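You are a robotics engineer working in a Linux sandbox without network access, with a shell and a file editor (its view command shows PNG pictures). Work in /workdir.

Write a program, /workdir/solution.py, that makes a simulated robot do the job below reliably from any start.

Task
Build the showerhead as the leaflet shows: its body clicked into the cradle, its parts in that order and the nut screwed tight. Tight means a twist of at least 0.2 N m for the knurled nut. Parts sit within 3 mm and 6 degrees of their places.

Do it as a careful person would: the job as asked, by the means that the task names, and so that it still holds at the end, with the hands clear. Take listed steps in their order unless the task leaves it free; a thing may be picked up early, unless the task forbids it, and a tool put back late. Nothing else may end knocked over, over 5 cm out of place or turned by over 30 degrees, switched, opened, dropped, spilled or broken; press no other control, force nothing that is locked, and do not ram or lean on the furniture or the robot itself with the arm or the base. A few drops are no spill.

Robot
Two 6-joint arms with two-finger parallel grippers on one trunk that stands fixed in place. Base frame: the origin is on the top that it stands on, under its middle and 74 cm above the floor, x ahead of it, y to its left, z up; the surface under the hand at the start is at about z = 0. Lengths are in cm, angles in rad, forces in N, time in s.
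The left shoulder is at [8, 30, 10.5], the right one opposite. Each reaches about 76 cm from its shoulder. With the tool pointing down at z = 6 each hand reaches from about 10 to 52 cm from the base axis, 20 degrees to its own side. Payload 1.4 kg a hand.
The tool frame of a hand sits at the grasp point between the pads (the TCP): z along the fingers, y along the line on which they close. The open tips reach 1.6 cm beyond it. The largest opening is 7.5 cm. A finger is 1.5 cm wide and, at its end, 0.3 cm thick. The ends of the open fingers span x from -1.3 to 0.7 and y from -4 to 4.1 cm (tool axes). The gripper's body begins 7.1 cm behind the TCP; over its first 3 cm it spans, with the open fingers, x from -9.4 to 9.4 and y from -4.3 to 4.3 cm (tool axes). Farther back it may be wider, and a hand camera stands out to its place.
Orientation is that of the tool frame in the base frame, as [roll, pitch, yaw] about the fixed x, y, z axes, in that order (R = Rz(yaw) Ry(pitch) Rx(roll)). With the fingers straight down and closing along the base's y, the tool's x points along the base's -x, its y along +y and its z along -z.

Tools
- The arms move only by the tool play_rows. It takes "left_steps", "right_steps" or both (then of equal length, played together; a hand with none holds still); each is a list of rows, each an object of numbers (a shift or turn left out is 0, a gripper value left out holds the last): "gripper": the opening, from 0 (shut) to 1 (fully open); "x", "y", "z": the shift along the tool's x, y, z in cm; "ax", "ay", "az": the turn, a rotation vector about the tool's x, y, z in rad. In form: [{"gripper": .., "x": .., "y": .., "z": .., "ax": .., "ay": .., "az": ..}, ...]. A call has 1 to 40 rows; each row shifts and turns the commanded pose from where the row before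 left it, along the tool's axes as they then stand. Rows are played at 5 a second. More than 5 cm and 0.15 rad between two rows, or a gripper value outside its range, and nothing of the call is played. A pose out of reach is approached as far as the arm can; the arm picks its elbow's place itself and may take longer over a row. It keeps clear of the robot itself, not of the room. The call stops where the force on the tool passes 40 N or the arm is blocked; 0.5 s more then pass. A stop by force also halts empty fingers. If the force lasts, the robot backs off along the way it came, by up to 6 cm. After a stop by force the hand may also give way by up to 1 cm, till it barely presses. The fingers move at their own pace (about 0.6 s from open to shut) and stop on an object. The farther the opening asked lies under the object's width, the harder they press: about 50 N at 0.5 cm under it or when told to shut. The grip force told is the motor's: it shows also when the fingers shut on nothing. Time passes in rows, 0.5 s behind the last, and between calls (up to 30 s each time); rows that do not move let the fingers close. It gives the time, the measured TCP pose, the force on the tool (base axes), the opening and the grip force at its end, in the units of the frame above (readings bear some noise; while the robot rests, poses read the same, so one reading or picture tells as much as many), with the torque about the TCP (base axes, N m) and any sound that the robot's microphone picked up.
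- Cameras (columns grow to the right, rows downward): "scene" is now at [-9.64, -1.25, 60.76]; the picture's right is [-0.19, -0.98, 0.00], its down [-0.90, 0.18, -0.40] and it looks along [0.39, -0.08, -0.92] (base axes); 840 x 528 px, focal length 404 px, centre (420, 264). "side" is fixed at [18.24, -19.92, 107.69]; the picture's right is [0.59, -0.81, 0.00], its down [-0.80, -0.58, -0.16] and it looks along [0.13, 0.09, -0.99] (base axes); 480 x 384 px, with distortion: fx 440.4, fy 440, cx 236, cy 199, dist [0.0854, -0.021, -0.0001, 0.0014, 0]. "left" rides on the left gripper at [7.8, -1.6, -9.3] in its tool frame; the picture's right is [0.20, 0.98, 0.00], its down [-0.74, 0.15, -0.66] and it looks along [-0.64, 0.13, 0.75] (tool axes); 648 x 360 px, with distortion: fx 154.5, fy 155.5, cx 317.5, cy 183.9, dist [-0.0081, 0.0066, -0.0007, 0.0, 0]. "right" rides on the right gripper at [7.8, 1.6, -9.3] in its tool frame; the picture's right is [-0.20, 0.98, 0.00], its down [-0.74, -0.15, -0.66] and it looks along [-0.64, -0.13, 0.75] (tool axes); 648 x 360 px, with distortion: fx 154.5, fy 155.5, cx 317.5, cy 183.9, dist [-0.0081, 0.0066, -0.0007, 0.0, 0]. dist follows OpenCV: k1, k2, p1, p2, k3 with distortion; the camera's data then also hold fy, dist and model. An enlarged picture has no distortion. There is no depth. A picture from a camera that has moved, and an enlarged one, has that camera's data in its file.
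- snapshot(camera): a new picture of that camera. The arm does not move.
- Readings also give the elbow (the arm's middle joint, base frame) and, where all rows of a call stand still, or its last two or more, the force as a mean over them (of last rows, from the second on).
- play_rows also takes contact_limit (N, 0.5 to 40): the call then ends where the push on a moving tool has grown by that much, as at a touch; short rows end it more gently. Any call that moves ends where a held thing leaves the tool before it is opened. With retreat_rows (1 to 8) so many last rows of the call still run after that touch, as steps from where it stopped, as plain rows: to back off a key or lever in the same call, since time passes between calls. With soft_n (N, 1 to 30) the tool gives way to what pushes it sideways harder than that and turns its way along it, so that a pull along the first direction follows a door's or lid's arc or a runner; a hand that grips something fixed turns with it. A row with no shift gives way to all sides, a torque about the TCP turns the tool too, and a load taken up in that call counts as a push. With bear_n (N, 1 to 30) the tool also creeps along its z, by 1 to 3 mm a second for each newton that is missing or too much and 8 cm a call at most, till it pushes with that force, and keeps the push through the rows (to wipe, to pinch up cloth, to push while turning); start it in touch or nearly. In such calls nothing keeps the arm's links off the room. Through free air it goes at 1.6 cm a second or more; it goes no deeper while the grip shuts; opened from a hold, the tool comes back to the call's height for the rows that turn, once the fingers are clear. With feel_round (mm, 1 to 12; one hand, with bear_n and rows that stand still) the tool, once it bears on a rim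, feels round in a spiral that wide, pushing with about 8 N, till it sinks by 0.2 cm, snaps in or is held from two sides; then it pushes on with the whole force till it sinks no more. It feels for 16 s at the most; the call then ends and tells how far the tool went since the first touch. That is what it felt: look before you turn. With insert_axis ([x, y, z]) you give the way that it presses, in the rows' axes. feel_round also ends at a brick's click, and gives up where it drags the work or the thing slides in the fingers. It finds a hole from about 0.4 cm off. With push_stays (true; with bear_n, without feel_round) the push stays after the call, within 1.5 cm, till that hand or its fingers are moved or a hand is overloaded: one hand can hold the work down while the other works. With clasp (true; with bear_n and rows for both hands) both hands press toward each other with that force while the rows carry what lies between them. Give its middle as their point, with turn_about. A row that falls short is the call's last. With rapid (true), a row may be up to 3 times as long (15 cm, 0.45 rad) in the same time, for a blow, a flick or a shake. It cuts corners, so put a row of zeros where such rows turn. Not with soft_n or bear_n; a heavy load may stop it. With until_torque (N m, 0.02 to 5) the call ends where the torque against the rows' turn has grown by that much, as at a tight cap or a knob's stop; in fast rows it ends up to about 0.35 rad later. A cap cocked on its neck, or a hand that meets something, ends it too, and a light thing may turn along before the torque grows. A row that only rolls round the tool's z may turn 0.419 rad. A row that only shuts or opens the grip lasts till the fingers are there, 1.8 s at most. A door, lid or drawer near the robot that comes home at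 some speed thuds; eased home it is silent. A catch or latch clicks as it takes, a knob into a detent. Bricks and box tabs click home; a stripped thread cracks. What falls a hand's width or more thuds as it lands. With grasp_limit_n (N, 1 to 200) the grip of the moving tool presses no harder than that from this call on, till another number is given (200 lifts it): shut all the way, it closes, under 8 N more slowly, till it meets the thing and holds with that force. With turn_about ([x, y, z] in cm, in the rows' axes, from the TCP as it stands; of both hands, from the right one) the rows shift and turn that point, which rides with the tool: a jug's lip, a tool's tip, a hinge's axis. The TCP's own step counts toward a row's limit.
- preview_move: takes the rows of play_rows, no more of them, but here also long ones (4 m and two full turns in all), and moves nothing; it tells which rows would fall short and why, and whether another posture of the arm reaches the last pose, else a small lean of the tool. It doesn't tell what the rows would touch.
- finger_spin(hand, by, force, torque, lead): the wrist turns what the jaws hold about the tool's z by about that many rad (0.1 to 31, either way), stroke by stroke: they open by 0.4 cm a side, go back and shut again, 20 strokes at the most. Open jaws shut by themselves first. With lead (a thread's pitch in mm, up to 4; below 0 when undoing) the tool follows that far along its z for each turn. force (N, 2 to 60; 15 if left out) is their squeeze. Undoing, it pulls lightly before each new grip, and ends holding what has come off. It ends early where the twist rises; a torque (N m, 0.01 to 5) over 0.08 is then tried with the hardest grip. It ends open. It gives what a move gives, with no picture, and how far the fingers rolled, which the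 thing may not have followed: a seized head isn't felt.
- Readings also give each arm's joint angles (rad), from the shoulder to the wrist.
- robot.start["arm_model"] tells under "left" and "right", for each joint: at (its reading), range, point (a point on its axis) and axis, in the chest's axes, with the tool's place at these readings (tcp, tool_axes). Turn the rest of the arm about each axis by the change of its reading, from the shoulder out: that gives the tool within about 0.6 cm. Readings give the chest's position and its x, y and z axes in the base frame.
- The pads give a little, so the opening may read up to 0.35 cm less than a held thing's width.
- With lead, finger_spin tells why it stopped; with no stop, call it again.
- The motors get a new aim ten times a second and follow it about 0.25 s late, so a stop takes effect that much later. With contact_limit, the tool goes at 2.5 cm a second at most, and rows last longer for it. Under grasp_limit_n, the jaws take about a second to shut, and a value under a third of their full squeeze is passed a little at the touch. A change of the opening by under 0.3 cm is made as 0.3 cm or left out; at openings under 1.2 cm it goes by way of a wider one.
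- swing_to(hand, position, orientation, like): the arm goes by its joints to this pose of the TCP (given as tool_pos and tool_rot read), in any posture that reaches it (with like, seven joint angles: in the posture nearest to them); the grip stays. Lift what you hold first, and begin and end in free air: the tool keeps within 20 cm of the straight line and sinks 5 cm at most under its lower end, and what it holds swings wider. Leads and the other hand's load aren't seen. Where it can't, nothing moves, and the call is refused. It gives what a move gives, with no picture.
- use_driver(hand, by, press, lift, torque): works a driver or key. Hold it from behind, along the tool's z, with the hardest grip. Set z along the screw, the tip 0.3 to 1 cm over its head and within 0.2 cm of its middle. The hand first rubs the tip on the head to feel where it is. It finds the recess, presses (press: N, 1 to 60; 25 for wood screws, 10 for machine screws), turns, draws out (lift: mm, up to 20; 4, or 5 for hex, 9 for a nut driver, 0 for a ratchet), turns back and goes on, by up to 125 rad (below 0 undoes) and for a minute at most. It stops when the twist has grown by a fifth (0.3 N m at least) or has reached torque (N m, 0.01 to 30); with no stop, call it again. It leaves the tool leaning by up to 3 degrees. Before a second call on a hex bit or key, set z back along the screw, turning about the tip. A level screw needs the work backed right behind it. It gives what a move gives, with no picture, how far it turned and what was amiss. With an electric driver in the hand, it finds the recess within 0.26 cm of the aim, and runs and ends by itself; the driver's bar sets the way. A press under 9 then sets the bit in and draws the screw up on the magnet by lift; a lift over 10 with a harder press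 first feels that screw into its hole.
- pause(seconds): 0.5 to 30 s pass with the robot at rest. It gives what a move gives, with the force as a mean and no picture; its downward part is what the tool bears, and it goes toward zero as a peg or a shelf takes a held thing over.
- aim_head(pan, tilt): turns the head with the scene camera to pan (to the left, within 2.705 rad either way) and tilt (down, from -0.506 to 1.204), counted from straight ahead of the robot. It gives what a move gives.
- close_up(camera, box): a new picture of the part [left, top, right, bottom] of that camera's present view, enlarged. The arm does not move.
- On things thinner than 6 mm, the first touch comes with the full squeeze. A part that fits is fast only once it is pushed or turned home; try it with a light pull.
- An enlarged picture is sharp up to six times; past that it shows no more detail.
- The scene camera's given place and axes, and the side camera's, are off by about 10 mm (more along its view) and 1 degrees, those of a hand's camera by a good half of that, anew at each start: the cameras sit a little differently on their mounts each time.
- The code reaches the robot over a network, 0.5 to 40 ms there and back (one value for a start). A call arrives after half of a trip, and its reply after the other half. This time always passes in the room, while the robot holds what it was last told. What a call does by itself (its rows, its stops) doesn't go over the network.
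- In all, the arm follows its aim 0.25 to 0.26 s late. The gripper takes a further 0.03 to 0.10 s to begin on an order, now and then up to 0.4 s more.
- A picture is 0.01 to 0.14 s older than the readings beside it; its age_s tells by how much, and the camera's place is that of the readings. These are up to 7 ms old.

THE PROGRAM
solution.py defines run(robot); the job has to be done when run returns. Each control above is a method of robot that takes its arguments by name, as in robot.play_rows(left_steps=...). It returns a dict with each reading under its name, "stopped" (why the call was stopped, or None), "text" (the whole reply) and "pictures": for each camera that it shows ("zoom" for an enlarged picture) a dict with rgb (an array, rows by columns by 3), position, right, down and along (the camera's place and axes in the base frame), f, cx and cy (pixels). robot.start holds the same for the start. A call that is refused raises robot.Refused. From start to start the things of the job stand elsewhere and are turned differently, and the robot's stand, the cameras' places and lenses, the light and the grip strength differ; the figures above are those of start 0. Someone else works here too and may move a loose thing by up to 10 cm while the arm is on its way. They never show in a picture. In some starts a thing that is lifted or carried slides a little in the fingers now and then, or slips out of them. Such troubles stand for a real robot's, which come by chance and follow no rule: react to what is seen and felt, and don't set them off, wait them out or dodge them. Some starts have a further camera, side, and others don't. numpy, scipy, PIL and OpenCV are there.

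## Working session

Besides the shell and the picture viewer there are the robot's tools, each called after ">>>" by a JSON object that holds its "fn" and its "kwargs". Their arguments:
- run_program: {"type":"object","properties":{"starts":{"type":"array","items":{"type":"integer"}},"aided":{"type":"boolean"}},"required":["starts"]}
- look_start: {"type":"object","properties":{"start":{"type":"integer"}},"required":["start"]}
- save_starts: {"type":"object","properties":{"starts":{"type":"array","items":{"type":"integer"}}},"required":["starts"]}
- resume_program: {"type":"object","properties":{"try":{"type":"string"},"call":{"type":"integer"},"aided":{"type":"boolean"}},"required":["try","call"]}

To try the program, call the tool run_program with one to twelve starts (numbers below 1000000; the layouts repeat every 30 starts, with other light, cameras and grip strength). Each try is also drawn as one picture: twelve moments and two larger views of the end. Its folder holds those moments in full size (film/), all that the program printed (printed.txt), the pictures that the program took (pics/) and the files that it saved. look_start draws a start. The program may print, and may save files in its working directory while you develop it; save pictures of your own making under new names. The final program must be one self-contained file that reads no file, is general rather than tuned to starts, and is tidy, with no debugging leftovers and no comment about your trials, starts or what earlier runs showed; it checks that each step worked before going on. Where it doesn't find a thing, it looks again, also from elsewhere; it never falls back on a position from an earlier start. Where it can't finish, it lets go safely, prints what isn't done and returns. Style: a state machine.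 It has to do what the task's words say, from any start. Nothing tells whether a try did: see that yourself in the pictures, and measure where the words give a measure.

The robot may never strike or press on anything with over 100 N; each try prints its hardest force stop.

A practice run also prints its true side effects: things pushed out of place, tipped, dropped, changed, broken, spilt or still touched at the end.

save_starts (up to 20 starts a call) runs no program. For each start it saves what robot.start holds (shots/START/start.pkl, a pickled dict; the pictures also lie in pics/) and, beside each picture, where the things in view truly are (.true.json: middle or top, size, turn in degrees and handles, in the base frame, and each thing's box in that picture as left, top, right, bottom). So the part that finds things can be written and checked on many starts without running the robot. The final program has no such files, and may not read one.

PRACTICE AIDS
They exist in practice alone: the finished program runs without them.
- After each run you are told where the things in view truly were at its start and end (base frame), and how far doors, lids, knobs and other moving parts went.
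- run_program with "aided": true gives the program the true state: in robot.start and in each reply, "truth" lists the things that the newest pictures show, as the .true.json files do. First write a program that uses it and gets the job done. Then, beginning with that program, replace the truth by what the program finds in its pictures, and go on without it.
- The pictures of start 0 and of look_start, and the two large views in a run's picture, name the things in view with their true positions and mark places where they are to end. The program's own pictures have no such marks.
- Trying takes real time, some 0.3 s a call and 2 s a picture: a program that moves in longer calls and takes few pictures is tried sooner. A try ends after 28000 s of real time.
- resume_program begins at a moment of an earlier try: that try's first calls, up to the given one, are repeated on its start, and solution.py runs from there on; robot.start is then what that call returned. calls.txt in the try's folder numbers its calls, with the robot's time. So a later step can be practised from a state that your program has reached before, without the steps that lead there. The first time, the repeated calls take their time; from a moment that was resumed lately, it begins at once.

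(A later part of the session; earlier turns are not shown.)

>>> {"fn": "run_program", "kwargs": {"starts": [222,225,228,229,230,231,232,234,215,236,214,227]}}

```text
start 222: the program ran to its end; ended at 1117 s after 944 calls; force stops 0; side effects: none; picture: runs/041_start222/film.png
truly, at the start (base frame, cm): mesh strainer middle [36.1, 27.8, 0.4], turned 71.0 degrees; pleated filter middle [20.2, 8.2, 0.5], turned -80.0 degrees; bead cartridge middle [32.7, 13.2, 0.5], turned -128.0 degrees; spray rotor middle [14.5, -9.0, 0.4], turned -68.0 degrees; spindle seal middle [24.4, 18.6, 0.4], turned -163.0 degrees; spray plate middle [47.3, 10.0, 0.8], turned 23.0 degrees; showerhead body middle [37.9, -34.6, 3.5], turned -15.0 degrees; knurled nut middle [45.6, -17.0, 0.7], turned 20.0 degrees; showerhead leaflet middle [66.5, -4.9, 13.3], turned -92.0 degrees
truly, at the end (base frame, cm): mesh strainer middle [31.0, -2.0, 2.3], turned 16.0 degrees; pleated filter middle [31.0, -2.0, 3.2], turned -114.0 degrees; bead cartridge middle [31.1, -2.0, 4.2], turned -151.0 degrees; spray rotor middle [31.0, -2.1, 5.1], turned -78.0 degrees; spindle seal middle [31.0, -1.9, 5.9], turned 139.0 degrees; spray plate middle [31.1, -2.0, 6.5], turned -11.0 degrees; showerhead body middle [31.0, -9.6, 4.7], turned -90.0 degrees; knurled nut middle [31.0, -2.0, 8.0], turned 65.0 degrees
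the showerhead is built

start 225: the program ran to its end; ended at 1078 s after 904 calls; force stops 0; side effects: none; picture: runs/041_start225/film.png
truly, at the start (base frame, cm): mesh strainer middle [18.0, 13.9, 0.4], turned -55.0 degrees; pleated filter middle [30.1, 39.6, 0.5], turned 144.0 degrees; bead cartridge middle [34.8, 25.8, 0.5], turned -115.0 degrees; spray rotor middle [22.7, -1.7, 0.4], turned -69.0 degrees; spindle seal middle [40.7, -6.0, 0.4], turned 147.0 degrees; spray plate middle [42.4, 8.7, 0.8], turned -78.0 degrees; showerhead body middle [33.9, -34.2, 3.5], turned -65.0 degrees; knurled nut middle [14.6, -7.8, 0.7], turned -101.0 degrees; showerhead leaflet middle [62.9, -9.6, 13.3], turned -89.0 degrees
truly, at the end (base frame, cm): mesh strainer middle [31.1, 8.0, 2.3], turned 1.0 degrees; pleated filter middle [31.0, 8.1, 3.2], turned 77.0 degrees; bead cartridge middle [31.0, 8.0, 4.2], turned -149.0 degrees; spray rotor middle [31.1, 8.0, 5.1], turned -114.0 degrees; spindle seal middle [31.0, 8.0, 5.9], turned 136.0 degrees; spray plate middle [31.0, 8.1, 6.5], turned -89.0 degrees; showerhead body middle [31.0, 0.4, 4.7], turned -90.0 degrees; knurled nut middle [31.0, 8.0, 8.0], turned -33.0 degrees; showerhead leaflet middle [62.9, -9.6, 13.3], turned -89.0 degrees
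the showerhead is built

start 228: the program ran to its end; ended at 1118 s after 964 calls; force stops 0; side effects: none; picture: runs/041_start228/film.png
truly, at the start (base frame, cm): mesh strainer middle [42.5, 27.0, 0.4], turned -85.0 degrees; pleated filter middle [18.0, -12.3, 0.5], turned 7.0 degrees; bead cartridge middle [41.5, 14.2, 0.5], turned 65.0 degrees; spray rotor middle [42.4, 1.7, 0.4], turned 61.0 degrees; spindle seal middle [26.9, 16.8, 0.4], turned -93.0 degrees; spray plate middle [13.1, -2.0, 0.8], turned -167.0 degrees; showerhead body middle [40.2, -27.5, 3.5], turned 62.0 degrees; knurled nut middle [33.2, 11.1, 0.7], turned 80.0 degrees; showerhead leaflet middle [64.7, 1.0, 13.3], turned -82.0 degrees
truly, at the end (base frame, cm): mesh strainer middle [31.0, -2.0, 2.3], turned -131.0 degrees; pleated filter middle [31.0, -2.0, 3.2], turned 19.0 degrees; bead cartridge middle [31.0, -2.0, 4.2], turned 65.0 degrees; spray rotor middle [31.0, -2.0, 5.1], turned 38.0 degrees; spindle seal middle [31.0, -2.0, 5.9], turned -129.0 degrees; spray plate middle [31.0, -2.0, 6.5], turned 170.0 degrees; showerhead body middle [31.0, -9.6, 4.7], turned -90.0 degrees; knurled nut middle [31.0, -2.0, 8.0], turned 113.0 degrees
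the showerhead is built

start 229: the program ran to its end; ended at 1137 s after 957 calls; force stops 0; side effects: none; picture: runs/041_start229/film.png
truly, at the start (base frame, cm): mesh strainer middle [41.3, 27.2, 0.4], turned 81.0 degrees; pleated filter middle [19.1, 9.3, 0.5], turned 61.0 degrees; bead cartridge middle [4.2, 12.0, 0.5], turned 70.0 degrees; spray rotor middle [25.2, 27.7, 0.4], turned -137.0 degrees; spindle seal middle [21.2, 1.0, 0.4], turned -128.0 degrees; spray plate middle [43.4, -11.6, 0.8], turned -98.0 degrees; showerhead body middle [35.4, -37.8, 3.5], turned 174.0 degrees; knurled nut middle [45.8, 6.6, 0.7], turned 65.0 degrees; showerhead leaflet middle [64.4, 2.9, 13.3], turned -101.0 degrees
truly, at the end (base frame, cm): mesh strainer middle [30.9, -2.0, 2.3], turned 36.0 degrees; pleated filter middle [31.0, -2.0, 3.2], turned 39.0 degrees; bead cartridge middle [31.1, -2.0, 4.2], turned 92.0 degrees; spray rotor middle [30.9, -2.0, 5.1], turned 134.0 degrees; spray plate middle [31.0, -2.0, 6.5], turned -76.0 degrees; showerhead body middle [31.0, -9.6, 4.7], turned -90.0 degrees; knurled nut middle [31.0, -2.0, 8.0], turned 80.0 degrees
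the showerhead is built

start 230: the program ran to its end; ended at 1127 s after 967 calls; force stops 0; side effects: none; picture: runs/041_start230/film.png
truly, at the start (base frame, cm): mesh strainer middle [11.0, 13.7, 0.4], turned -26.0 degrees; pleated filter middle [19.3, 0.6, 0.5], turned -28.0 degrees; bead cartridge middle [29.1, 27.0, 0.5], turned 1.0 degrees; spray rotor middle [25.7, 13.5, 0.4], turned 153.0 degrees; spindle seal middle [15.3, -12.2, 0.4], turned 173.0 degrees; spray plate middle [50.9, -3.3, 0.8], turned -160.0 degrees; showerhead body middle [22.6, -41.5, 3.5], turned -119.0 degrees; knurled nut middle [47.2, -14.7, 0.7], turned 143.0 degrees; showerhead leaflet middle [68.2, -1.9, 13.3], turned -90.0 degrees
truly, at the end (base frame, cm): mesh strainer middle [31.0, -2.1, 2.3], turned -82.0 degrees; pleated filter middle [30.9, -2.0, 3.2], turned -74.0 degrees; bead cartridge middle [31.0, -2.0, 4.2], turned -57.0 degrees; spray rotor middle [31.0, -2.0, 5.1], turned 143.0 degrees; spray plate middle [30.9, -2.0, 6.5], turned -138.0 degrees; showerhead body middle [31.0, -9.6, 4.7], turned -90.0 degrees; knurled nut middle [31.0, -2.0, 8.0], turned -169.0 degrees
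the showerhead is built

start 231: the program ran to its end; ended at 1134 s after 952 calls; force stops 0; side effects: none; picture: runs/041_start231/film.png
truly, at the start (base frame, cm): mesh strainer middle [38.4, 45.0, 0.4], turned 1.0 degrees; pleated filter middle [60.4, 31.0, 0.5], turned 53.0 degrees; bead cartridge middle [59.7, 49.5, 0.5], turned 126.0 degrees; spray rotor middle [40.1, 30.6, 0.4], turned -84.0 degrees; spindle seal middle [46.8, 38.6, 0.4], turned -160.0 degrees; spray plate middle [27.3, 24.7, 0.8], turned 55.0 degrees; showerhead body middle [12.8, 5.0, 3.5], turned 128.0 degrees; knurled nut middle [49.9, 12.0, 0.7], turned 51.0 degrees; showerhead leaflet middle [52.3, -13.2, 13.3], turned -114.0 degrees
truly, at the end (base frame, cm): mesh strainer middle [41.7, 19.1, 2.3], turned -32.0 degrees; pleated filter middle [41.7, 19.1, 3.2], turned 36.0 degrees; bead cartridge middle [41.7, 19.1, 4.2], turned 81.0 degrees; spray rotor middle [41.8, 19.1, 5.1], turned -163.0 degrees; spindle seal middle [41.8, 19.1, 6.0], turned 171.0 degrees; spray plate middle [41.7, 19.1, 6.5], turned 27.0 degrees; showerhead body middle [36.3, 13.7, 4.7], turned -135.0 degrees; knurled nut middle [41.7, 19.1, 8.0], turned 22.0 degrees; showerhead leaflet middle [52.3, -13.2, 13.3], turned -114.0 degrees
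the showerhead is built

start 232: the program ran to its end; ended at 1134 s after 954 calls; force stops 0; side effects: none; picture: runs/041_start232/film.png
truly, at the start (base frame, cm): mesh strainer middle [31.3, 20.4, 0.4], turned -8.0 degrees; pleated filter middle [18.7, 16.6, 0.5], turned 106.0 degrees; bead cartridge middle [47.4, 18.4, 0.5], turned -125.0 degrees; spray rotor middle [29.2, 33.7, 0.4], turned -76.0 degrees; spindle seal middle [51.9, 34.9, 0.4], turned -112.0 degrees; spray plate middle [45.9, 0.7, 0.8], turned 137.0 degrees; showerhead body middle [41.8, -24.4, 3.5], turned 50.0 degrees; knurled nut middle [21.6, -15.5, 0.7], turned 80.0 degrees; showerhead leaflet middle [68.0, -1.4, 13.3], turned -93.0 degrees
truly, at the end (base frame, cm): mesh strainer middle [31.0, 8.0, 2.3], turned 38.0 degrees; pleated filter middle [31.0, 8.0, 3.2], turned 174.0 degrees; bead cartridge middle [31.0, 8.0, 4.2], turned -146.0 degrees; spray rotor middle [31.0, 8.0, 5.1], turned -121.0 degrees; spindle seal middle [31.0, 8.1, 5.9], turned -151.0 degrees; spray plate middle [31.0, 8.1, 6.5], turned 125.0 degrees; showerhead body middle [31.0, 0.4, 4.7], turned -90.0 degrees; knurled nut middle [31.0, 8.0, 8.0], turned 117.0 degrees
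the showerhead is built

start 234: the program ran to its end; ended at 1113 s after 965 calls; force stops 0; side effects: none; picture: runs/041_start234/film.png
truly, at the start (base frame, cm): mesh strainer middle [25.5, 11.9, 0.4], turned -96.0 degrees; pleated filter middle [29.0, -23.4, 0.5], turned -85.0 degrees; bead cartridge middle [15.2, 3.4, 0.5], turned -147.0 degrees; spray rotor middle [8.5, -9.1, 0.4], turned -91.0 degrees; spindle seal middle [22.8, -16.8, 0.4], turned -98.0 degrees; spray plate middle [46.5, -6.2, 0.8], turned -142.0 degrees; showerhead body middle [67.9, -42.4, 3.5], turned -12.0 degrees; knurled nut middle [52.2, -16.4, 0.7], turned 49.0 degrees; showerhead leaflet middle [58.7, 8.3, 13.3], turned -46.0 degrees
truly, at the end (base frame, cm): mesh strainer middle [37.5, -14.8, 2.3], turned -130.0 degrees; pleated filter middle [37.4, -14.9, 3.2], turned -85.0 degrees; bead cartridge middle [37.4, -14.8, 4.2], turned 168.0 degrees; spray rotor middle [37.5, -14.8, 5.1], turned -46.0 degrees; spindle seal middle [37.4, -14.9, 5.9], turned -139.0 degrees; spray plate middle [37.4, -14.8, 6.5], turned -152.0 degrees; showerhead body middle [42.9, -20.2, 4.7], turned -45.0 degrees; knurled nut middle [37.5, -14.8, 8.0], turned 77.0 degrees; showerhead leaflet middle [58.7, 8.3, 13.3], turned -46.0 degrees
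the showerhead is built

start 215: the program ran to its end; ended at 1245 s after 1068 calls; force stops 0; side effects: none; picture: runs/041_start215/film.png
truly, at the start (base frame, cm): mesh strainer middle [24.8, 9.9, 0.4], turned 3.0 degrees; pleated filter middle [49.6, -0.5, 0.5], turned 127.0 degrees; bead cartridge middle [13.3, 21.2, 0.5], turned -176.0 degrees; spray rotor middle [29.9, 23.2, 0.4], turned -35.0 degrees; spindle seal middle [34.0, 6.2, 0.4], turned -80.0 degrees; spray plate middle [14.9, -6.1, 0.8], turned 23.0 degrees; showerhead body middle [33.6, -58.2, 3.5], turned -26.0 degrees; knurled nut middle [36.5, -36.5, 0.7], turned -95.0 degrees; showerhead leaflet middle [67.3, -24.7, 13.3], turned -94.0 degrees
truly, at the end (base frame, cm): mesh strainer middle [31.0, -11.9, 2.3], turned -32.0 degrees; pleated filter middle [31.0, -12.0, 3.2], turned 126.0 degrees; bead cartridge middle [31.0, -12.0, 4.2], turned 84.0 degrees; spray rotor middle [31.1, -12.0, 5.1], turned -114.0 degrees; spindle seal middle [30.9, -12.0, 5.9], turned -101.0 degrees; spray plate middle [30.9, -12.0, 6.5], turned -11.0 degrees; showerhead body middle [30.9, -19.6, 4.7], turned -90.0 degrees; knurled nut middle [31.0, -12.0, 8.0], turned -20.0 degrees
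cartridge, pick: the hand camera does not find it
cartridge, pick: the hand camera does not find it
the showerhead is built

start 236: the program ran to its end; ended at 1261 s after 1110 calls; force stops 0; side effects: none; picture: runs/041_start236/film.png
truly, at the start (base frame, cm): mesh strainer middle [22.6, -25.0, 0.4], turned -113.0 degrees; pleated filter middle [53.6, -26.4, 0.5], turned -72.0 degrees; bead cartridge middle [13.0, -2.4, 0.5], turned 3.0 degrees; spray rotor middle [23.2, -5.0, 0.4], turned -40.0 degrees; spindle seal middle [40.4, 11.6, 0.4], turned 96.0 degrees; spray plate middle [52.4, 6.0, 0.8], turned -141.0 degrees; showerhead body middle [75.2, -3.9, 3.5], turned 119.0 degrees; knurled nut middle [39.5, -23.2, 0.7], turned 135.0 degrees; showerhead leaflet middle [55.9, 24.6, 13.3], turned -1.0 degrees
truly, at the end (base frame, cm): mesh strainer middle [42.0, -9.0, 2.3], turned -45.0 degrees; pleated filter middle [42.0, -9.0, 3.2], turned -38.0 degrees; bead cartridge middle [42.0, -9.0, 4.2], turned -9.0 degrees; spray rotor middle [41.9, -9.0, 5.1], turned -63.0 degrees; spindle seal middle [42.0, -9.0, 5.9], turned 71.0 degrees; spray plate middle [42.0, -9.0, 6.5], turned -139.0 degrees; showerhead body middle [49.6, -9.0, 4.7], turned 0.0 degrees; knurled nut middle [42.0, -9.0, 8.0], turned 170.0 degrees; showerhead leaflet middle [55.9, 24.6, 13.3], turned -1.0 degrees
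the showerhead is built

start 214: the program ran to its end; ended at 1145 s after 967 calls; force stops 0; side effects: none; picture: runs/041_start214/film.png
truly, at the start (base frame, cm): mesh strainer middle [12.0, 13.4, 0.4], turned 139.0 degrees; pleated filter middle [16.9, -17.1, 0.5], turned 73.0 degrees; bead cartridge middle [26.1, 5.0, 0.5], turned -160.0 degrees; spray rotor middle [44.2, -8.9, 0.4], turned 15.0 degrees; spindle seal middle [47.6, -28.3, 0.4], turned -81.0 degrees; spray plate middle [45.0, -20.6, 0.8], turned -1.0 degrees; showerhead body middle [34.4, -50.6, 3.5], turned 112.0 degrees; knurled nut middle [34.9, 7.7, 0.7], turned -113.0 degrees; showerhead leaflet middle [65.1, -16.9, 13.3], turned -91.0 degrees
truly, at the end (base frame, cm): mesh strainer middle [31.0, -12.0, 2.3], turned 139.0 degrees; pleated filter middle [31.0, -12.0, 3.2], turned -6.0 degrees; bead cartridge middle [31.0, -12.0, 4.2], turned 178.0 degrees; spray rotor middle [31.0, -12.0, 5.1], turned 15.0 degrees; spray plate middle [31.0, -12.0, 6.5], turned 21.0 degrees; showerhead body middle [30.9, -19.6, 4.7], turned -90.0 degrees; knurled nut middle [31.0, -12.0, 8.0], turned -117.0 degrees
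the showerhead is built

start 227: the program ran to its end; ended at 1219 s after 1065 calls; force stops 0; side effects: none; picture: runs/041_start227/film.png
truly, at the start (base frame, cm): mesh strainer middle [16.8, 58.8, 0.4], turned 161.0 degrees; pleated filter middle [18.0, 20.5, 0.5], turned 109.0 degrees; bead cartridge middle [48.5, 19.1, 0.5], turned -111.0 degrees; spray rotor middle [31.4, 59.0, 0.4], turned 114.0 degrees; spindle seal middle [12.4, 48.1, 0.4], turned -117.0 degrees; spray plate middle [37.0, 45.3, 0.8], turned -152.0 degrees; showerhead body middle [31.3, -8.8, 3.5], turned 153.0 degrees; knurled nut middle [24.0, 4.9, 0.7], turned 108.0 degrees; showerhead leaflet middle [66.6, 26.7, 13.3], turned -93.0 degrees
truly, at the end (base frame, cm): mesh strainer middle [31.0, 28.0, 2.3], turned 83.0 degrees; pleated filter middle [31.0, 28.0, 3.2], turned 86.0 degrees; bead cartridge middle [31.0, 28.0, 4.2], turned -100.0 degrees; spray rotor middle [31.1, 28.0, 5.1], turned 57.0 degrees; spindle seal middle [30.9, 28.0, 5.9], turned 140.0 degrees; spray plate middle [31.0, 28.0, 6.5], turned -175.0 degrees; showerhead body middle [31.0, 20.4, 4.7], turned -90.0 degrees; knurled nut middle [31.0, 28.0, 8.0], turned -177.0 degrees
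the showerhead is built
```

```bash
cd /workdir; ls runs | tail -20; wc -l solution.py; ls runs/041_start229; cat dev/cpics.py
```

```text
040_start66
040_start67
040_start68
040_start70
040_start71
040_start77
040_start83
040_start87
041_start214
041_start215
041_start222
041_start225
041_start227
041_start228
041_start229
041_start230
041_start231
041_start232
041_start234
041_start236
2147 solution.py
calls.txt
film
film.png
pics
printed.txt
solution.py
"""cpics.py cols width run:start:call,call ... : pictures of a clean run by call number"""
import sys,glob,os,cv2,numpy as np
def table(r,s):
    run=f'/workdir/runs/{int(r):03d}_start{s}'
    calls=[int(l.split()[0]) for l in open(run+'/calls.txt') if l.split()[-1]=='close_up']
    files=sorted(glob.glob(run+'/pics/*_zoom.png'),key=lambda f:int(os.path.basename(f).split('_')[0]))
    return dict(zip(calls[::-1],files[::-1]))
if __name__=='__main__':
    cols,w=int(sys.argv[1]),int(sys.argv[2]); ims=[]
    for a in sys.argv[3:]:
        r,s,cs=a.split(':'); T=table(r,s)
        for c in cs.split(','):
            im=cv2.imread(T[int(c)]); k=min(w/im.shape[1],w*.8/im.shape[0]); im=cv2.resize(im,None,fx=k,fy=k,interpolation=cv2.INTER_AREA)
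            cv2.putText(im,f'{s}:{c}',(3,14),0,.5,(0,0,255),1); ims.append(im)
    H=max(i.shape[0] for i in ims); S=np.zeros((H*((len(ims)+cols-1)//cols),w*cols,3),np.uint8)
    for k,i in enumerate(ims): S[k//cols*H:k//cols*H+i.shape[0],k%cols*w:k%cols*w+i.shape[1]]=i
    cv2.imwrite('/workdir/tmp/a.png',S)
```

View /workdir/runs/041_start229/film.png

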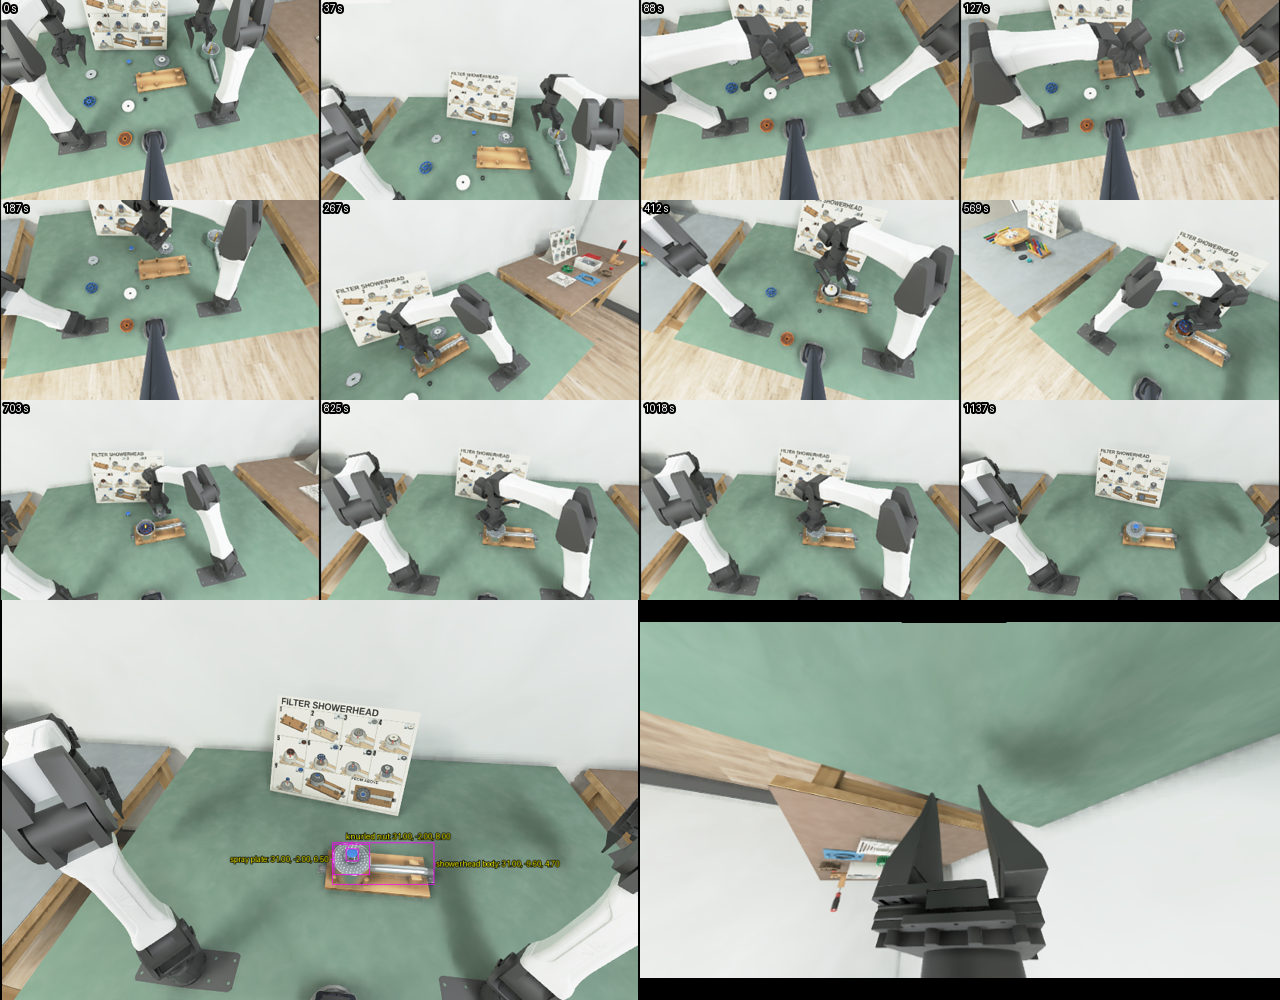

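```bash
cd /workdir; for s in 229 215; do echo == $s; cat runs/041_start$s/printed.txt | head -40; grep -n close_up runs/041_start$s/calls.txt | wc -l; done; cmp solution.py runs/041_start229/solution.py && echo same; sed -n 1,60p runs/041_start229/calls.txt
```

```text
== 229
the showerhead is built
188
== 215
cartridge, pick: the hand camera does not find it
cartridge, pick: the hand camera does not find it
the showerhead is built
213
same
1 1.3 s swing_to
2 2.0 s swing_to
3 3.1 s aim_head
4 3.1 s close_up
5 5.0 s aim_head
6 5.0 s close_up
7 7.6 s aim_head
8 7.6 s close_up
9 10.2 s aim_head
10 10.2 s close_up
11 10.3 s close_up
12 11.9 s aim_head
13 11.9 s close_up
14 11.9 s close_up
15 14.1 s aim_head
16 14.1 s close_up
17 14.1 s close_up
18 16.0 s aim_head
19 16.0 s close_up
20 16.1 s close_up
21 17.7 s aim_head
22 17.7 s close_up
23 17.7 s close_up
24 19.1 s aim_head
25 19.1 s close_up
26 19.1 s close_up
27 20.3 s aim_head
28 20.3 s close_up
29 22.1 s aim_head
30 22.1 s close_up
31 24.7 s aim_head
32 24.7 s close_up
33 31.5 s aim_head
34 31.5 s close_up
35 31.6 s close_up
36 33.6 s pause
37 33.6 s close_up
38 33.7 s preview_move
39 36.4 s play_rows
40 37.1 s swing_to
41 39.1 s pause
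42 39.1 s close_up
43 39.2 s preview_move
44 42.9 s play_rows
45 43.6 s swing_to
46 44.9 s aim_head
47 44.9 s close_up
48 44.9 s close_up
49 45.0 s close_up
50 45.0 s close_up
51 45.0 s close_up
52 45.1 s close_up
53 45.2 s close_up
54 45.2 s close_up
55 45.3 s close_up
56 45.3 s close_up
57 46.9 s aim_head
58 46.9 s close_up
59 46.9 s close_up
60 47.0 s close_up
```

```bash
cd /workdir; for s in 229 230 214; do echo == $s; grep close_up runs/041_start$s/calls.txt | tail -42 | awk '{printf "%s@%s ",$1,$2}'; echo; done; grep -n "seal_rings_spindle" -A32 solution.py | sed -n 1,90p
```

```text
== 229
574@625.5 577@628.4 579@630.7 585@637.0 586@637.0 592@643.1 593@643.1 598@647.6 599@647.6 602@651.1 613@662.2 632@689.0 634@690.2 635@690.2 636@690.2 646@697.1 649@699.7 654@704.8 658@708.3 660@710.7 665@714.9 666@715.0 670@718.6 671@718.7 676@723.2 677@723.3 680@726.7 691@737.9 702@751.7 703@751.7 715@763.6 719@767.7 721@769.5 725@772.3 727@774.7 732@779.0 733@779.0 744@790.6 745@790.7 750@795.2 751@795.2 767@825.4 
== 230
573@613.9 575@615.6 579@619.9 581@622.2 586@626.9 587@627.0 591@630.7 592@630.8 597@635.2 598@635.3 600@638.1 611@649.3 624@669.3 626@670.6 627@670.6 637@677.2 643@683.1 649@689.2 653@692.9 655@695.2 660@699.6 661@699.7 665@703.5 666@703.6 671@708.1 672@708.1 675@711.6 686@722.4 694@733.2 695@733.3 705@739.8 713@748.0 719@754.2 723@757.1 725@759.5 730@763.9 731@763.9 734@766.4 735@766.4 741@772.0 742@772.1 756@792.3 
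== 214
585@631.9 587@634.3 592@639.0 593@639.1 597@643.0 598@643.1 601@645.4 602@645.5 605@649.1 616@660.0 632@683.7 634@684.8 635@684.9 636@685.0 646@691.4 649@694.2 655@700.4 659@704.6 661@707.1 666@711.7 667@711.8 673@718.0 674@718.1 681@725.1 682@725.2 690@734.5 701@745.7 715@766.1 716@766.1 717@766.2 726@771.3 730@775.2 735@780.3 739@783.3 741@785.7 746@790.2 747@790.3 751@794.2 752@794.2 754@795.5 755@795.5 769@817.8 
1859:    def seal_rings_spindle(self):
1860-        """Whether the seal shows in its place; if it lay beside the spindle, it would feel the same."""
1861-        place = self.hold.place @ shift(z=SEAL.seat)
1862-        view = self.camera.look_round(place, 3.0, SEAL.height)
1863-        return view.fit(SEAL, place, (0.15, 0.15, 0.1, 0, 0, 0), 0.4).share > 0.25
1864-
1865-    def fitting(self):
1866-        """The state that puts the held part in."""
1867-        return {BODY: State.SEAT, NUT: State.START_NUT}.get(self.part, State.THREAD)
1868-
1869-    def next_part(self):
1870-        self.todo.pop(0)
1871-        self.threaded, self.survey.fallen = False, None
1872-        self.holds.mishaps.clear()
1873-        return State.LOCATE if self.todo else State.FINISH
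1874-
1875-    # States
1876-
1877-    def on_survey(self):
1878-        for arm in self.rig.arms:
1879-            arm.sync()
1880-        self.survey.find_cradle()
1881-        self.survey.find_leaflet()
1882-        return State.CALIBRATE
1883-
1884-    def on_calibrate(self):
1885-        for arm in self.rig.arms:
1886-            if arm not in self.cameras:
1887-                self.cameras[arm] = HandCamera(self.rig, arm)
1888-            self.survey.park(arm)
1889-        self.survey.search(self.todo)
1890-        for arm in self.rig.arms:
1891-            self.survey.park(arm)
--
2042:        if self.part is SEAL and not self.seal_rings_spindle():
2043-            self.threaded = self.visits[SEAL, State.PRESS] < 3  # it is looked at again before it counts as lost
2044-            raise Setback("it does not show round the spindle")
2045-        return self.next_part()
2046-
2047-    def on_start_nut(self):
2048-        hold, arm, over = self.hold, self.arm, SPINDLE_TIP + 0.45
2049-        if not self.line_up(SPINDLE_TIP + 1.8, over):
2050-            return State.SET_DOWN
2051-        centred = hold.place
2052-        for offset in (0, 0.15, -0.15):
2053-            if offset:
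2054-                hold.place = centred @ shift(x=offset)
2055-                arm.line(hold.tool(over + 0.3))
2056-                arm.settle(hold.tool(over))
2057-            arm.line(hold.tool(self.NUT_START - 0.2), 0.2)
2058-            hold.place = hold.place @ flat(0, 0, -self.FIRST_TURN)
2059-            arm.line(hold.tool(self.NUT_START - 0.3))
2060-            before = self.height()
2061-            arm.bear(hold.tool(), -5)
2062-            if self.height() < before + 0.45:
2063-                self.threaded, self.turned = True, self.FIRST_TURN
2064-                self.let_go(1.2, SPINDLE_TIP + 1.5)
2065-                return State.SCREW
2066-        raise Setback("its thread does not catch")
2067-
2068-    def on_screw(self):
2069-        hold, stroke = self.holds.screwer()
2070-        self.reach_over(hold, "turn the nut", NUT.width + 1.2, SPINDLE_TIP + 1.0)
2071-        arm, start, twists = self.arm, hold.place, [0.1]
2072-        thread = (self.NUT_START - NUT.seat) / self.NUT_LEAD
2073-        while self.turned < 1.5 * thread:
2074-            foot = max(NUT.seat, self.NUT_START - self.NUT_LEAD * self.turned)
```

```bash
cd /workdir; python dev/cpics.py 3 420 41:229:702,703,715 41:230:694,695,705 41:214:715,716,717
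```

```text
(no output)
```

View /workdir/tmp/a.png

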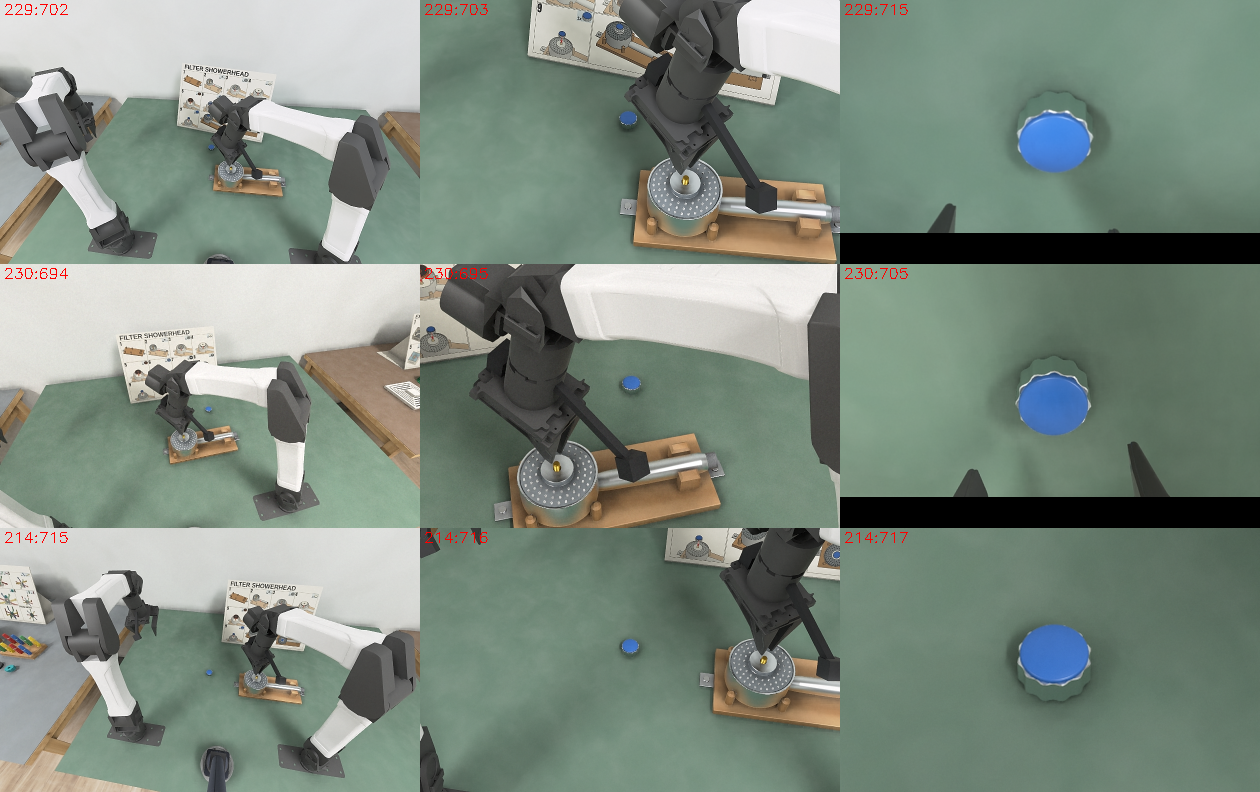

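```bash
cd /workdir; python dev/cpics.py 3 420 41:229:613,632,634 41:230:611,624,626 41:214:616,632,634
```

```text
(no output)
```

View /workdir/tmp/a.png

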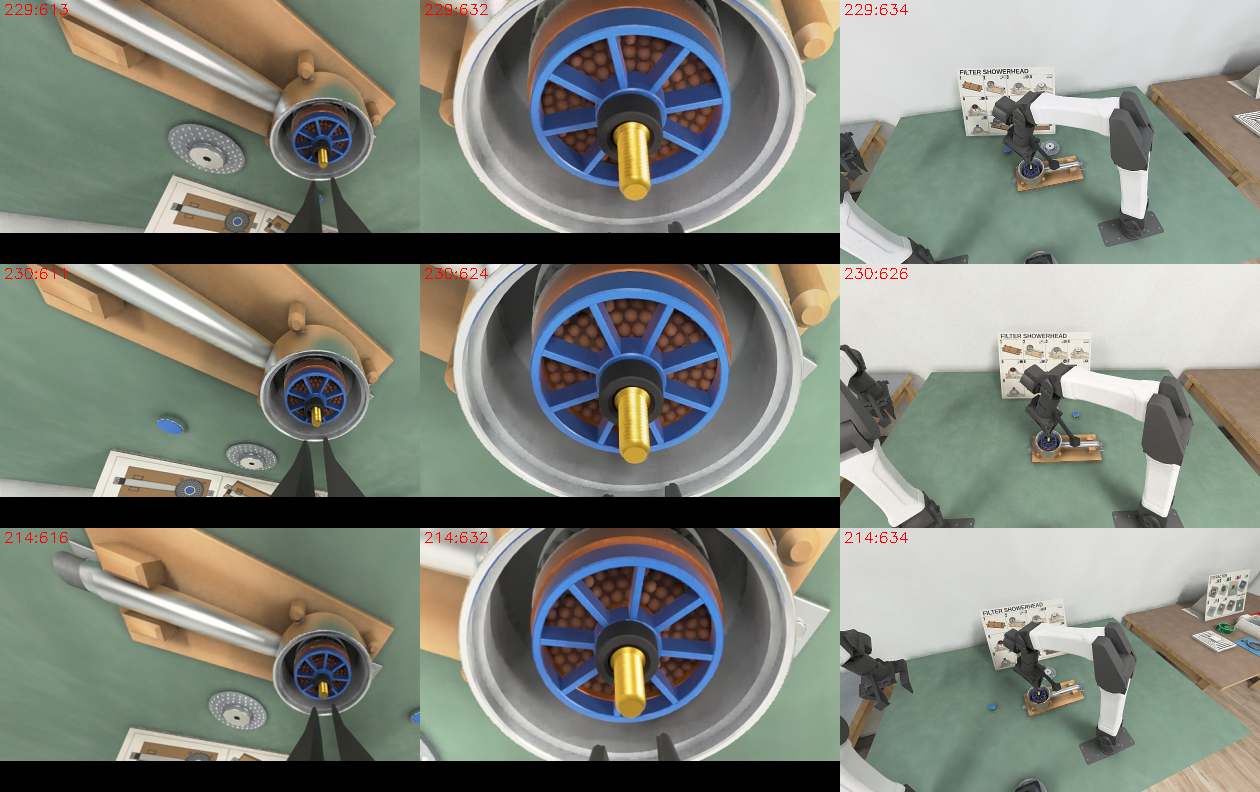

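```bash
cd /workdir; awk '$2>380 && $2<620' runs/041_start215/calls.txt | awk '{printf "%s@%s:%s ",$1,$2,substr($4,1,5)}' | fold -w 220; echo; grep -n "def on_pick" -A62 solution.py
```

```text
363@380.6:play_ 364@381.7:play_ 365@382.9:play_ 366@384.0:play_ 367@385.1:play_ 368@386.3:play_ 369@386.3:close 370@386.4:close 371@387.6:play_ 372@388.7:play_ 373@391.1:play_ 374@391.1:close 375@394.1:play_ 376@395.3:pl
ay_ 377@396.2:play_ 378@396.9:swing 379@399.9:play_ 380@401.2:play_ 381@402.0:swing 382@402.1:previ 383@403.5:play_ 384@404.6:play_ 385@405.4:swing 386@405.4:close 387@406.6:play_ 388@407.7:play_ 389@409.6:play_ 390@411.
2:play_ 391@412.7:play_ 392@414.2:play_ 393@415.8:play_ 394@417.5:play_ 395@419.1:play_ 396@420.6:play_ 397@422.1:play_ 398@423.9:play_ 399@425.6:play_ 400@427.4:play_ 401@429.1:play_ 402@430.4:play_ 403@432.2:play_ 404@
433.5:play_ 405@436.4:play_ 406@437.9:aim_h 407@437.9:close 408@438.0:close 409@438.1:close 410@439.5:play_ 411@440.3:swing 412@440.4:previ 413@440.4:previ 414@440.4:previ 415@440.5:previ 416@442.2:play_ 417@445.0:play_ 
418@445.7:swing 419@445.8:close 420@445.8:close 421@445.9:close 422@447.0:play_ 423@448.0:play_ 424@449.0:pause 425@449.7:swing 426@449.8:previ 427@458.1:play_ 428@458.9:swing 429@460.5:aim_h 430@460.6:close 431@460.6:cl
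ose 432@462.1:aim_h 433@462.1:close 434@462.2:close 435@464.1:aim_h 436@464.1:close 437@464.2:close 438@464.3:close 439@465.3:play_ 440@466.0:swing 441@466.1:previ 442@466.1:previ 443@466.1:previ 444@466.2:previ 445@474.
7:play_ 446@475.9:play_ 447@476.6:swing 448@476.6:close 449@476.7:close 450@476.7:close 451@477.9:play_ 452@478.8:play_ 453@479.9:pause 454@480.6:swing 455@480.7:previ 456@489.0:play_ 457@489.8:swing 458@491.3:aim_h 459@
491.4:close 460@491.4:close 461@492.9:aim_h 462@492.9:close 463@493.0:close 464@494.9:aim_h 465@494.9:close 466@495.0:close 467@495.1:close 468@498.0:previ 469@499.0:play_ 470@499.7:swing 471@500.7:play_ 472@501.4:swing 
473@501.4:previ 474@501.4:previ 475@501.5:previ 476@501.5:previ 477@505.2:play_ 478@506.0:swing 479@506.0:close 480@507.6:play_ 481@508.7:play_ 482@509.9:play_ 483@511.0:play_ 484@511.0:close 485@512.6:play_ 486@513.7:pl
ay_ 487@514.9:play_ 488@516.0:play_ 489@517.1:play_ 490@517.2:close 491@519.1:play_ 492@520.1:pause 493@520.9:swing 494@520.9:close 495@523.3:play_ 496@523.4:close 497@523.5:previ 498@528.6:play_ 499@529.4:swing 500@532.
1:play_ 501@533.2:play_ 502@534.4:play_ 503@535.1:swing 504@537.5:play_ 505@538.5:play_ 506@539.2:swing 507@539.4:previ 508@539.4:previ 509@539.4:previ 510@539.5:previ 511@543.2:play_ 512@545.1:play_ 513@545.9:swing 514@
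545.9:close 515@547.7:play_ 516@548.8:play_ 517@548.8:close 518@550.6:play_ 519@551.7:play_ 520@552.9:play_ 521@554.0:play_ 522@555.2:play_ 523@555.2:close 524@556.9:play_ 525@558.0:pause 526@558.7:swing 527@558.7:close 
528@561.1:play_ 529@561.2:close 530@561.5:previ 531@562.6:play_ 532@565.8:play_ 533@566.5:swing 534@566.6:close 535@566.7:close 536@568.2:play_ 537@569.4:play_ 538@570.5:play_ 539@571.6:play_ 540@572.8:play_ 541@573.9:pl
ay_ 542@575.1:play_ 543@576.2:play_ 544@577.3:play_ 545@577.4:close 546@577.5:close 547@578.6:play_ 548@579.8:play_ 549@580.9:play_ 550@581.0:close 551@581.1:close 552@582.2:play_ 553@584.6:play_ 554@584.6:close 555@587.
2:play_ 556@588.4:play_ 557@589.3:play_ 558@590.0:swing 559@593.0:play_ 560@594.3:play_ 561@595.1:swing 562@595.2:previ 563@596.2:play_ 564@597.7:play_ 565@598.4:swing 566@598.5:close 567@599.6:play_ 568@600.8:play_ 569@
601.9:play_ 570@603.0:play_ 571@604.2:play_ 572@605.9:play_ 573@607.3:play_ 574@608.6:play_ 575@610.0:play_ 576@613.5:play_ 577@615.0:play_ 578@617.4:play_ 579@618.7:play_ 
1935:    def on_pick(self):
1936-        part, hold, arm = self.part, self.hold, self.arm
1937-        self.go(hold.tool(lift_of(part)))
1938-        sureness, seen = self.survey.examine(self.camera, part, hold.place)
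1939-        if sureness < 0.5:
1940-            if not self.survey.relocate(self.camera, part, hold.place):
1941-                raise Setback("the hand camera does not find it")
1942-            return State.CHOOSE
1943-        if part is BODY:
1944-            sureness, aimed = self.survey.aim_handle(self.camera, seen, 0.5)
1945-            seen = aimed if sureness > 0.75 else seen
1946-        hold.place = self.room.places[part] = seen
1947-        if part is self.survey.fallen and not self.holds.possible(hold, part):
1948-            return State.CHOOSE
1949-        arm.line(hold.tool(1.5))
1950-        arm.settle(hold.tool(1.2), 0.15)
1951-        sureness, seen = self.survey.examine(self.camera, part, hold.place)
1952-        if sureness > 0.5:
1953-            hold.place = seen
1954-        arm.line(hold.tool(), 0.4)
1955-        arm.settle(hold.tool(), 0.08, 4)
1956-        view = self.camera.look_round(hold.place, part.radius + 1.5, part.height)
1957-        fit = view.fit(part, hold.place, (0.2, 0.2, 0.15, 0, 0, 0), 0.4)
1958-        if fit.share > 0.55:
1959-            hold.place = fit.pose
1960-        self.room.places[part], self.first_look = hold.place, None
1961-        arm.grip(part.width - 0.3 if part is SEAL else 0, part.squeeze)
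1962-        off_centre = apply(inv(arm.pose), hold.place[:3, 3])[1]
1963-        hold.grip = inv(hold.place) @ arm.pose @ shift(y=off_centre)
1964-        self.regard_grip()
1965-        self.held, self.survey.fallen = True, None
1966-        del self.room.places[part]
1967-        off_seat = unnudge(inv(self.cradle @ shift(z=BODY.seat)) @ hold.place)
1968-        if part is BODY and norm(off_seat[:3]) < 0.8 and norm(off_seat[3:]) < 0.05:
1969-            hold.place = hold.place @ shift(z=-BODY.seat)
1970-            return State.CLICK
1971-        arm.line(hold.tool(lift_of(part)), 0.6)
1972-        self.regard_grip()
1973-        return self.fitting() if self.spot is None else State.SET_DOWN
1974-
1975-    def on_set_down(self):
1976-        part, hold = self.part, self.hold
1977-        if self.spot is None:
1978-            takers = [(self.arm, hold.grip[None], np.zeros(1), hold.place[None])]
1979-            self.spot = self.holds.via(part, self.part_pose(), takers)[1]
1980-            if self.spot is None:
1981-                raise Setback("there is no place to put it down")
1982-        hold.place = self.holds.on_bench(self.arm, part, [hold.grip], self.spot)[1][0]
1983-        self.spot = None
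1984-        self.go(hold.tool(lift_of(part)))
1985-        self.arm.line(hold.tool(-0.15), 0.5)
1986-        self.room.places[part] = hold.place
1987-        self.let_go(1.4, lift_of(part))
1988-        return State.CHOOSE
1989-
1990-    def on_seat(self):
1991-        """On the way down the hand is steered against the drift that the body's weight gives it."""
1992-        hold, drift = self.hold, np.zeros(2)
1993-        if not self.line_up(6.0, 5.3):
1994-            return State.SET_DOWN
1995-        self.rig.clicked = False
1996-        for z in np.linspace(5.0, 2.2, 8):
1997-            self.arm.line(shift(*-drift) @ hold.tool(z), 0.25)
```

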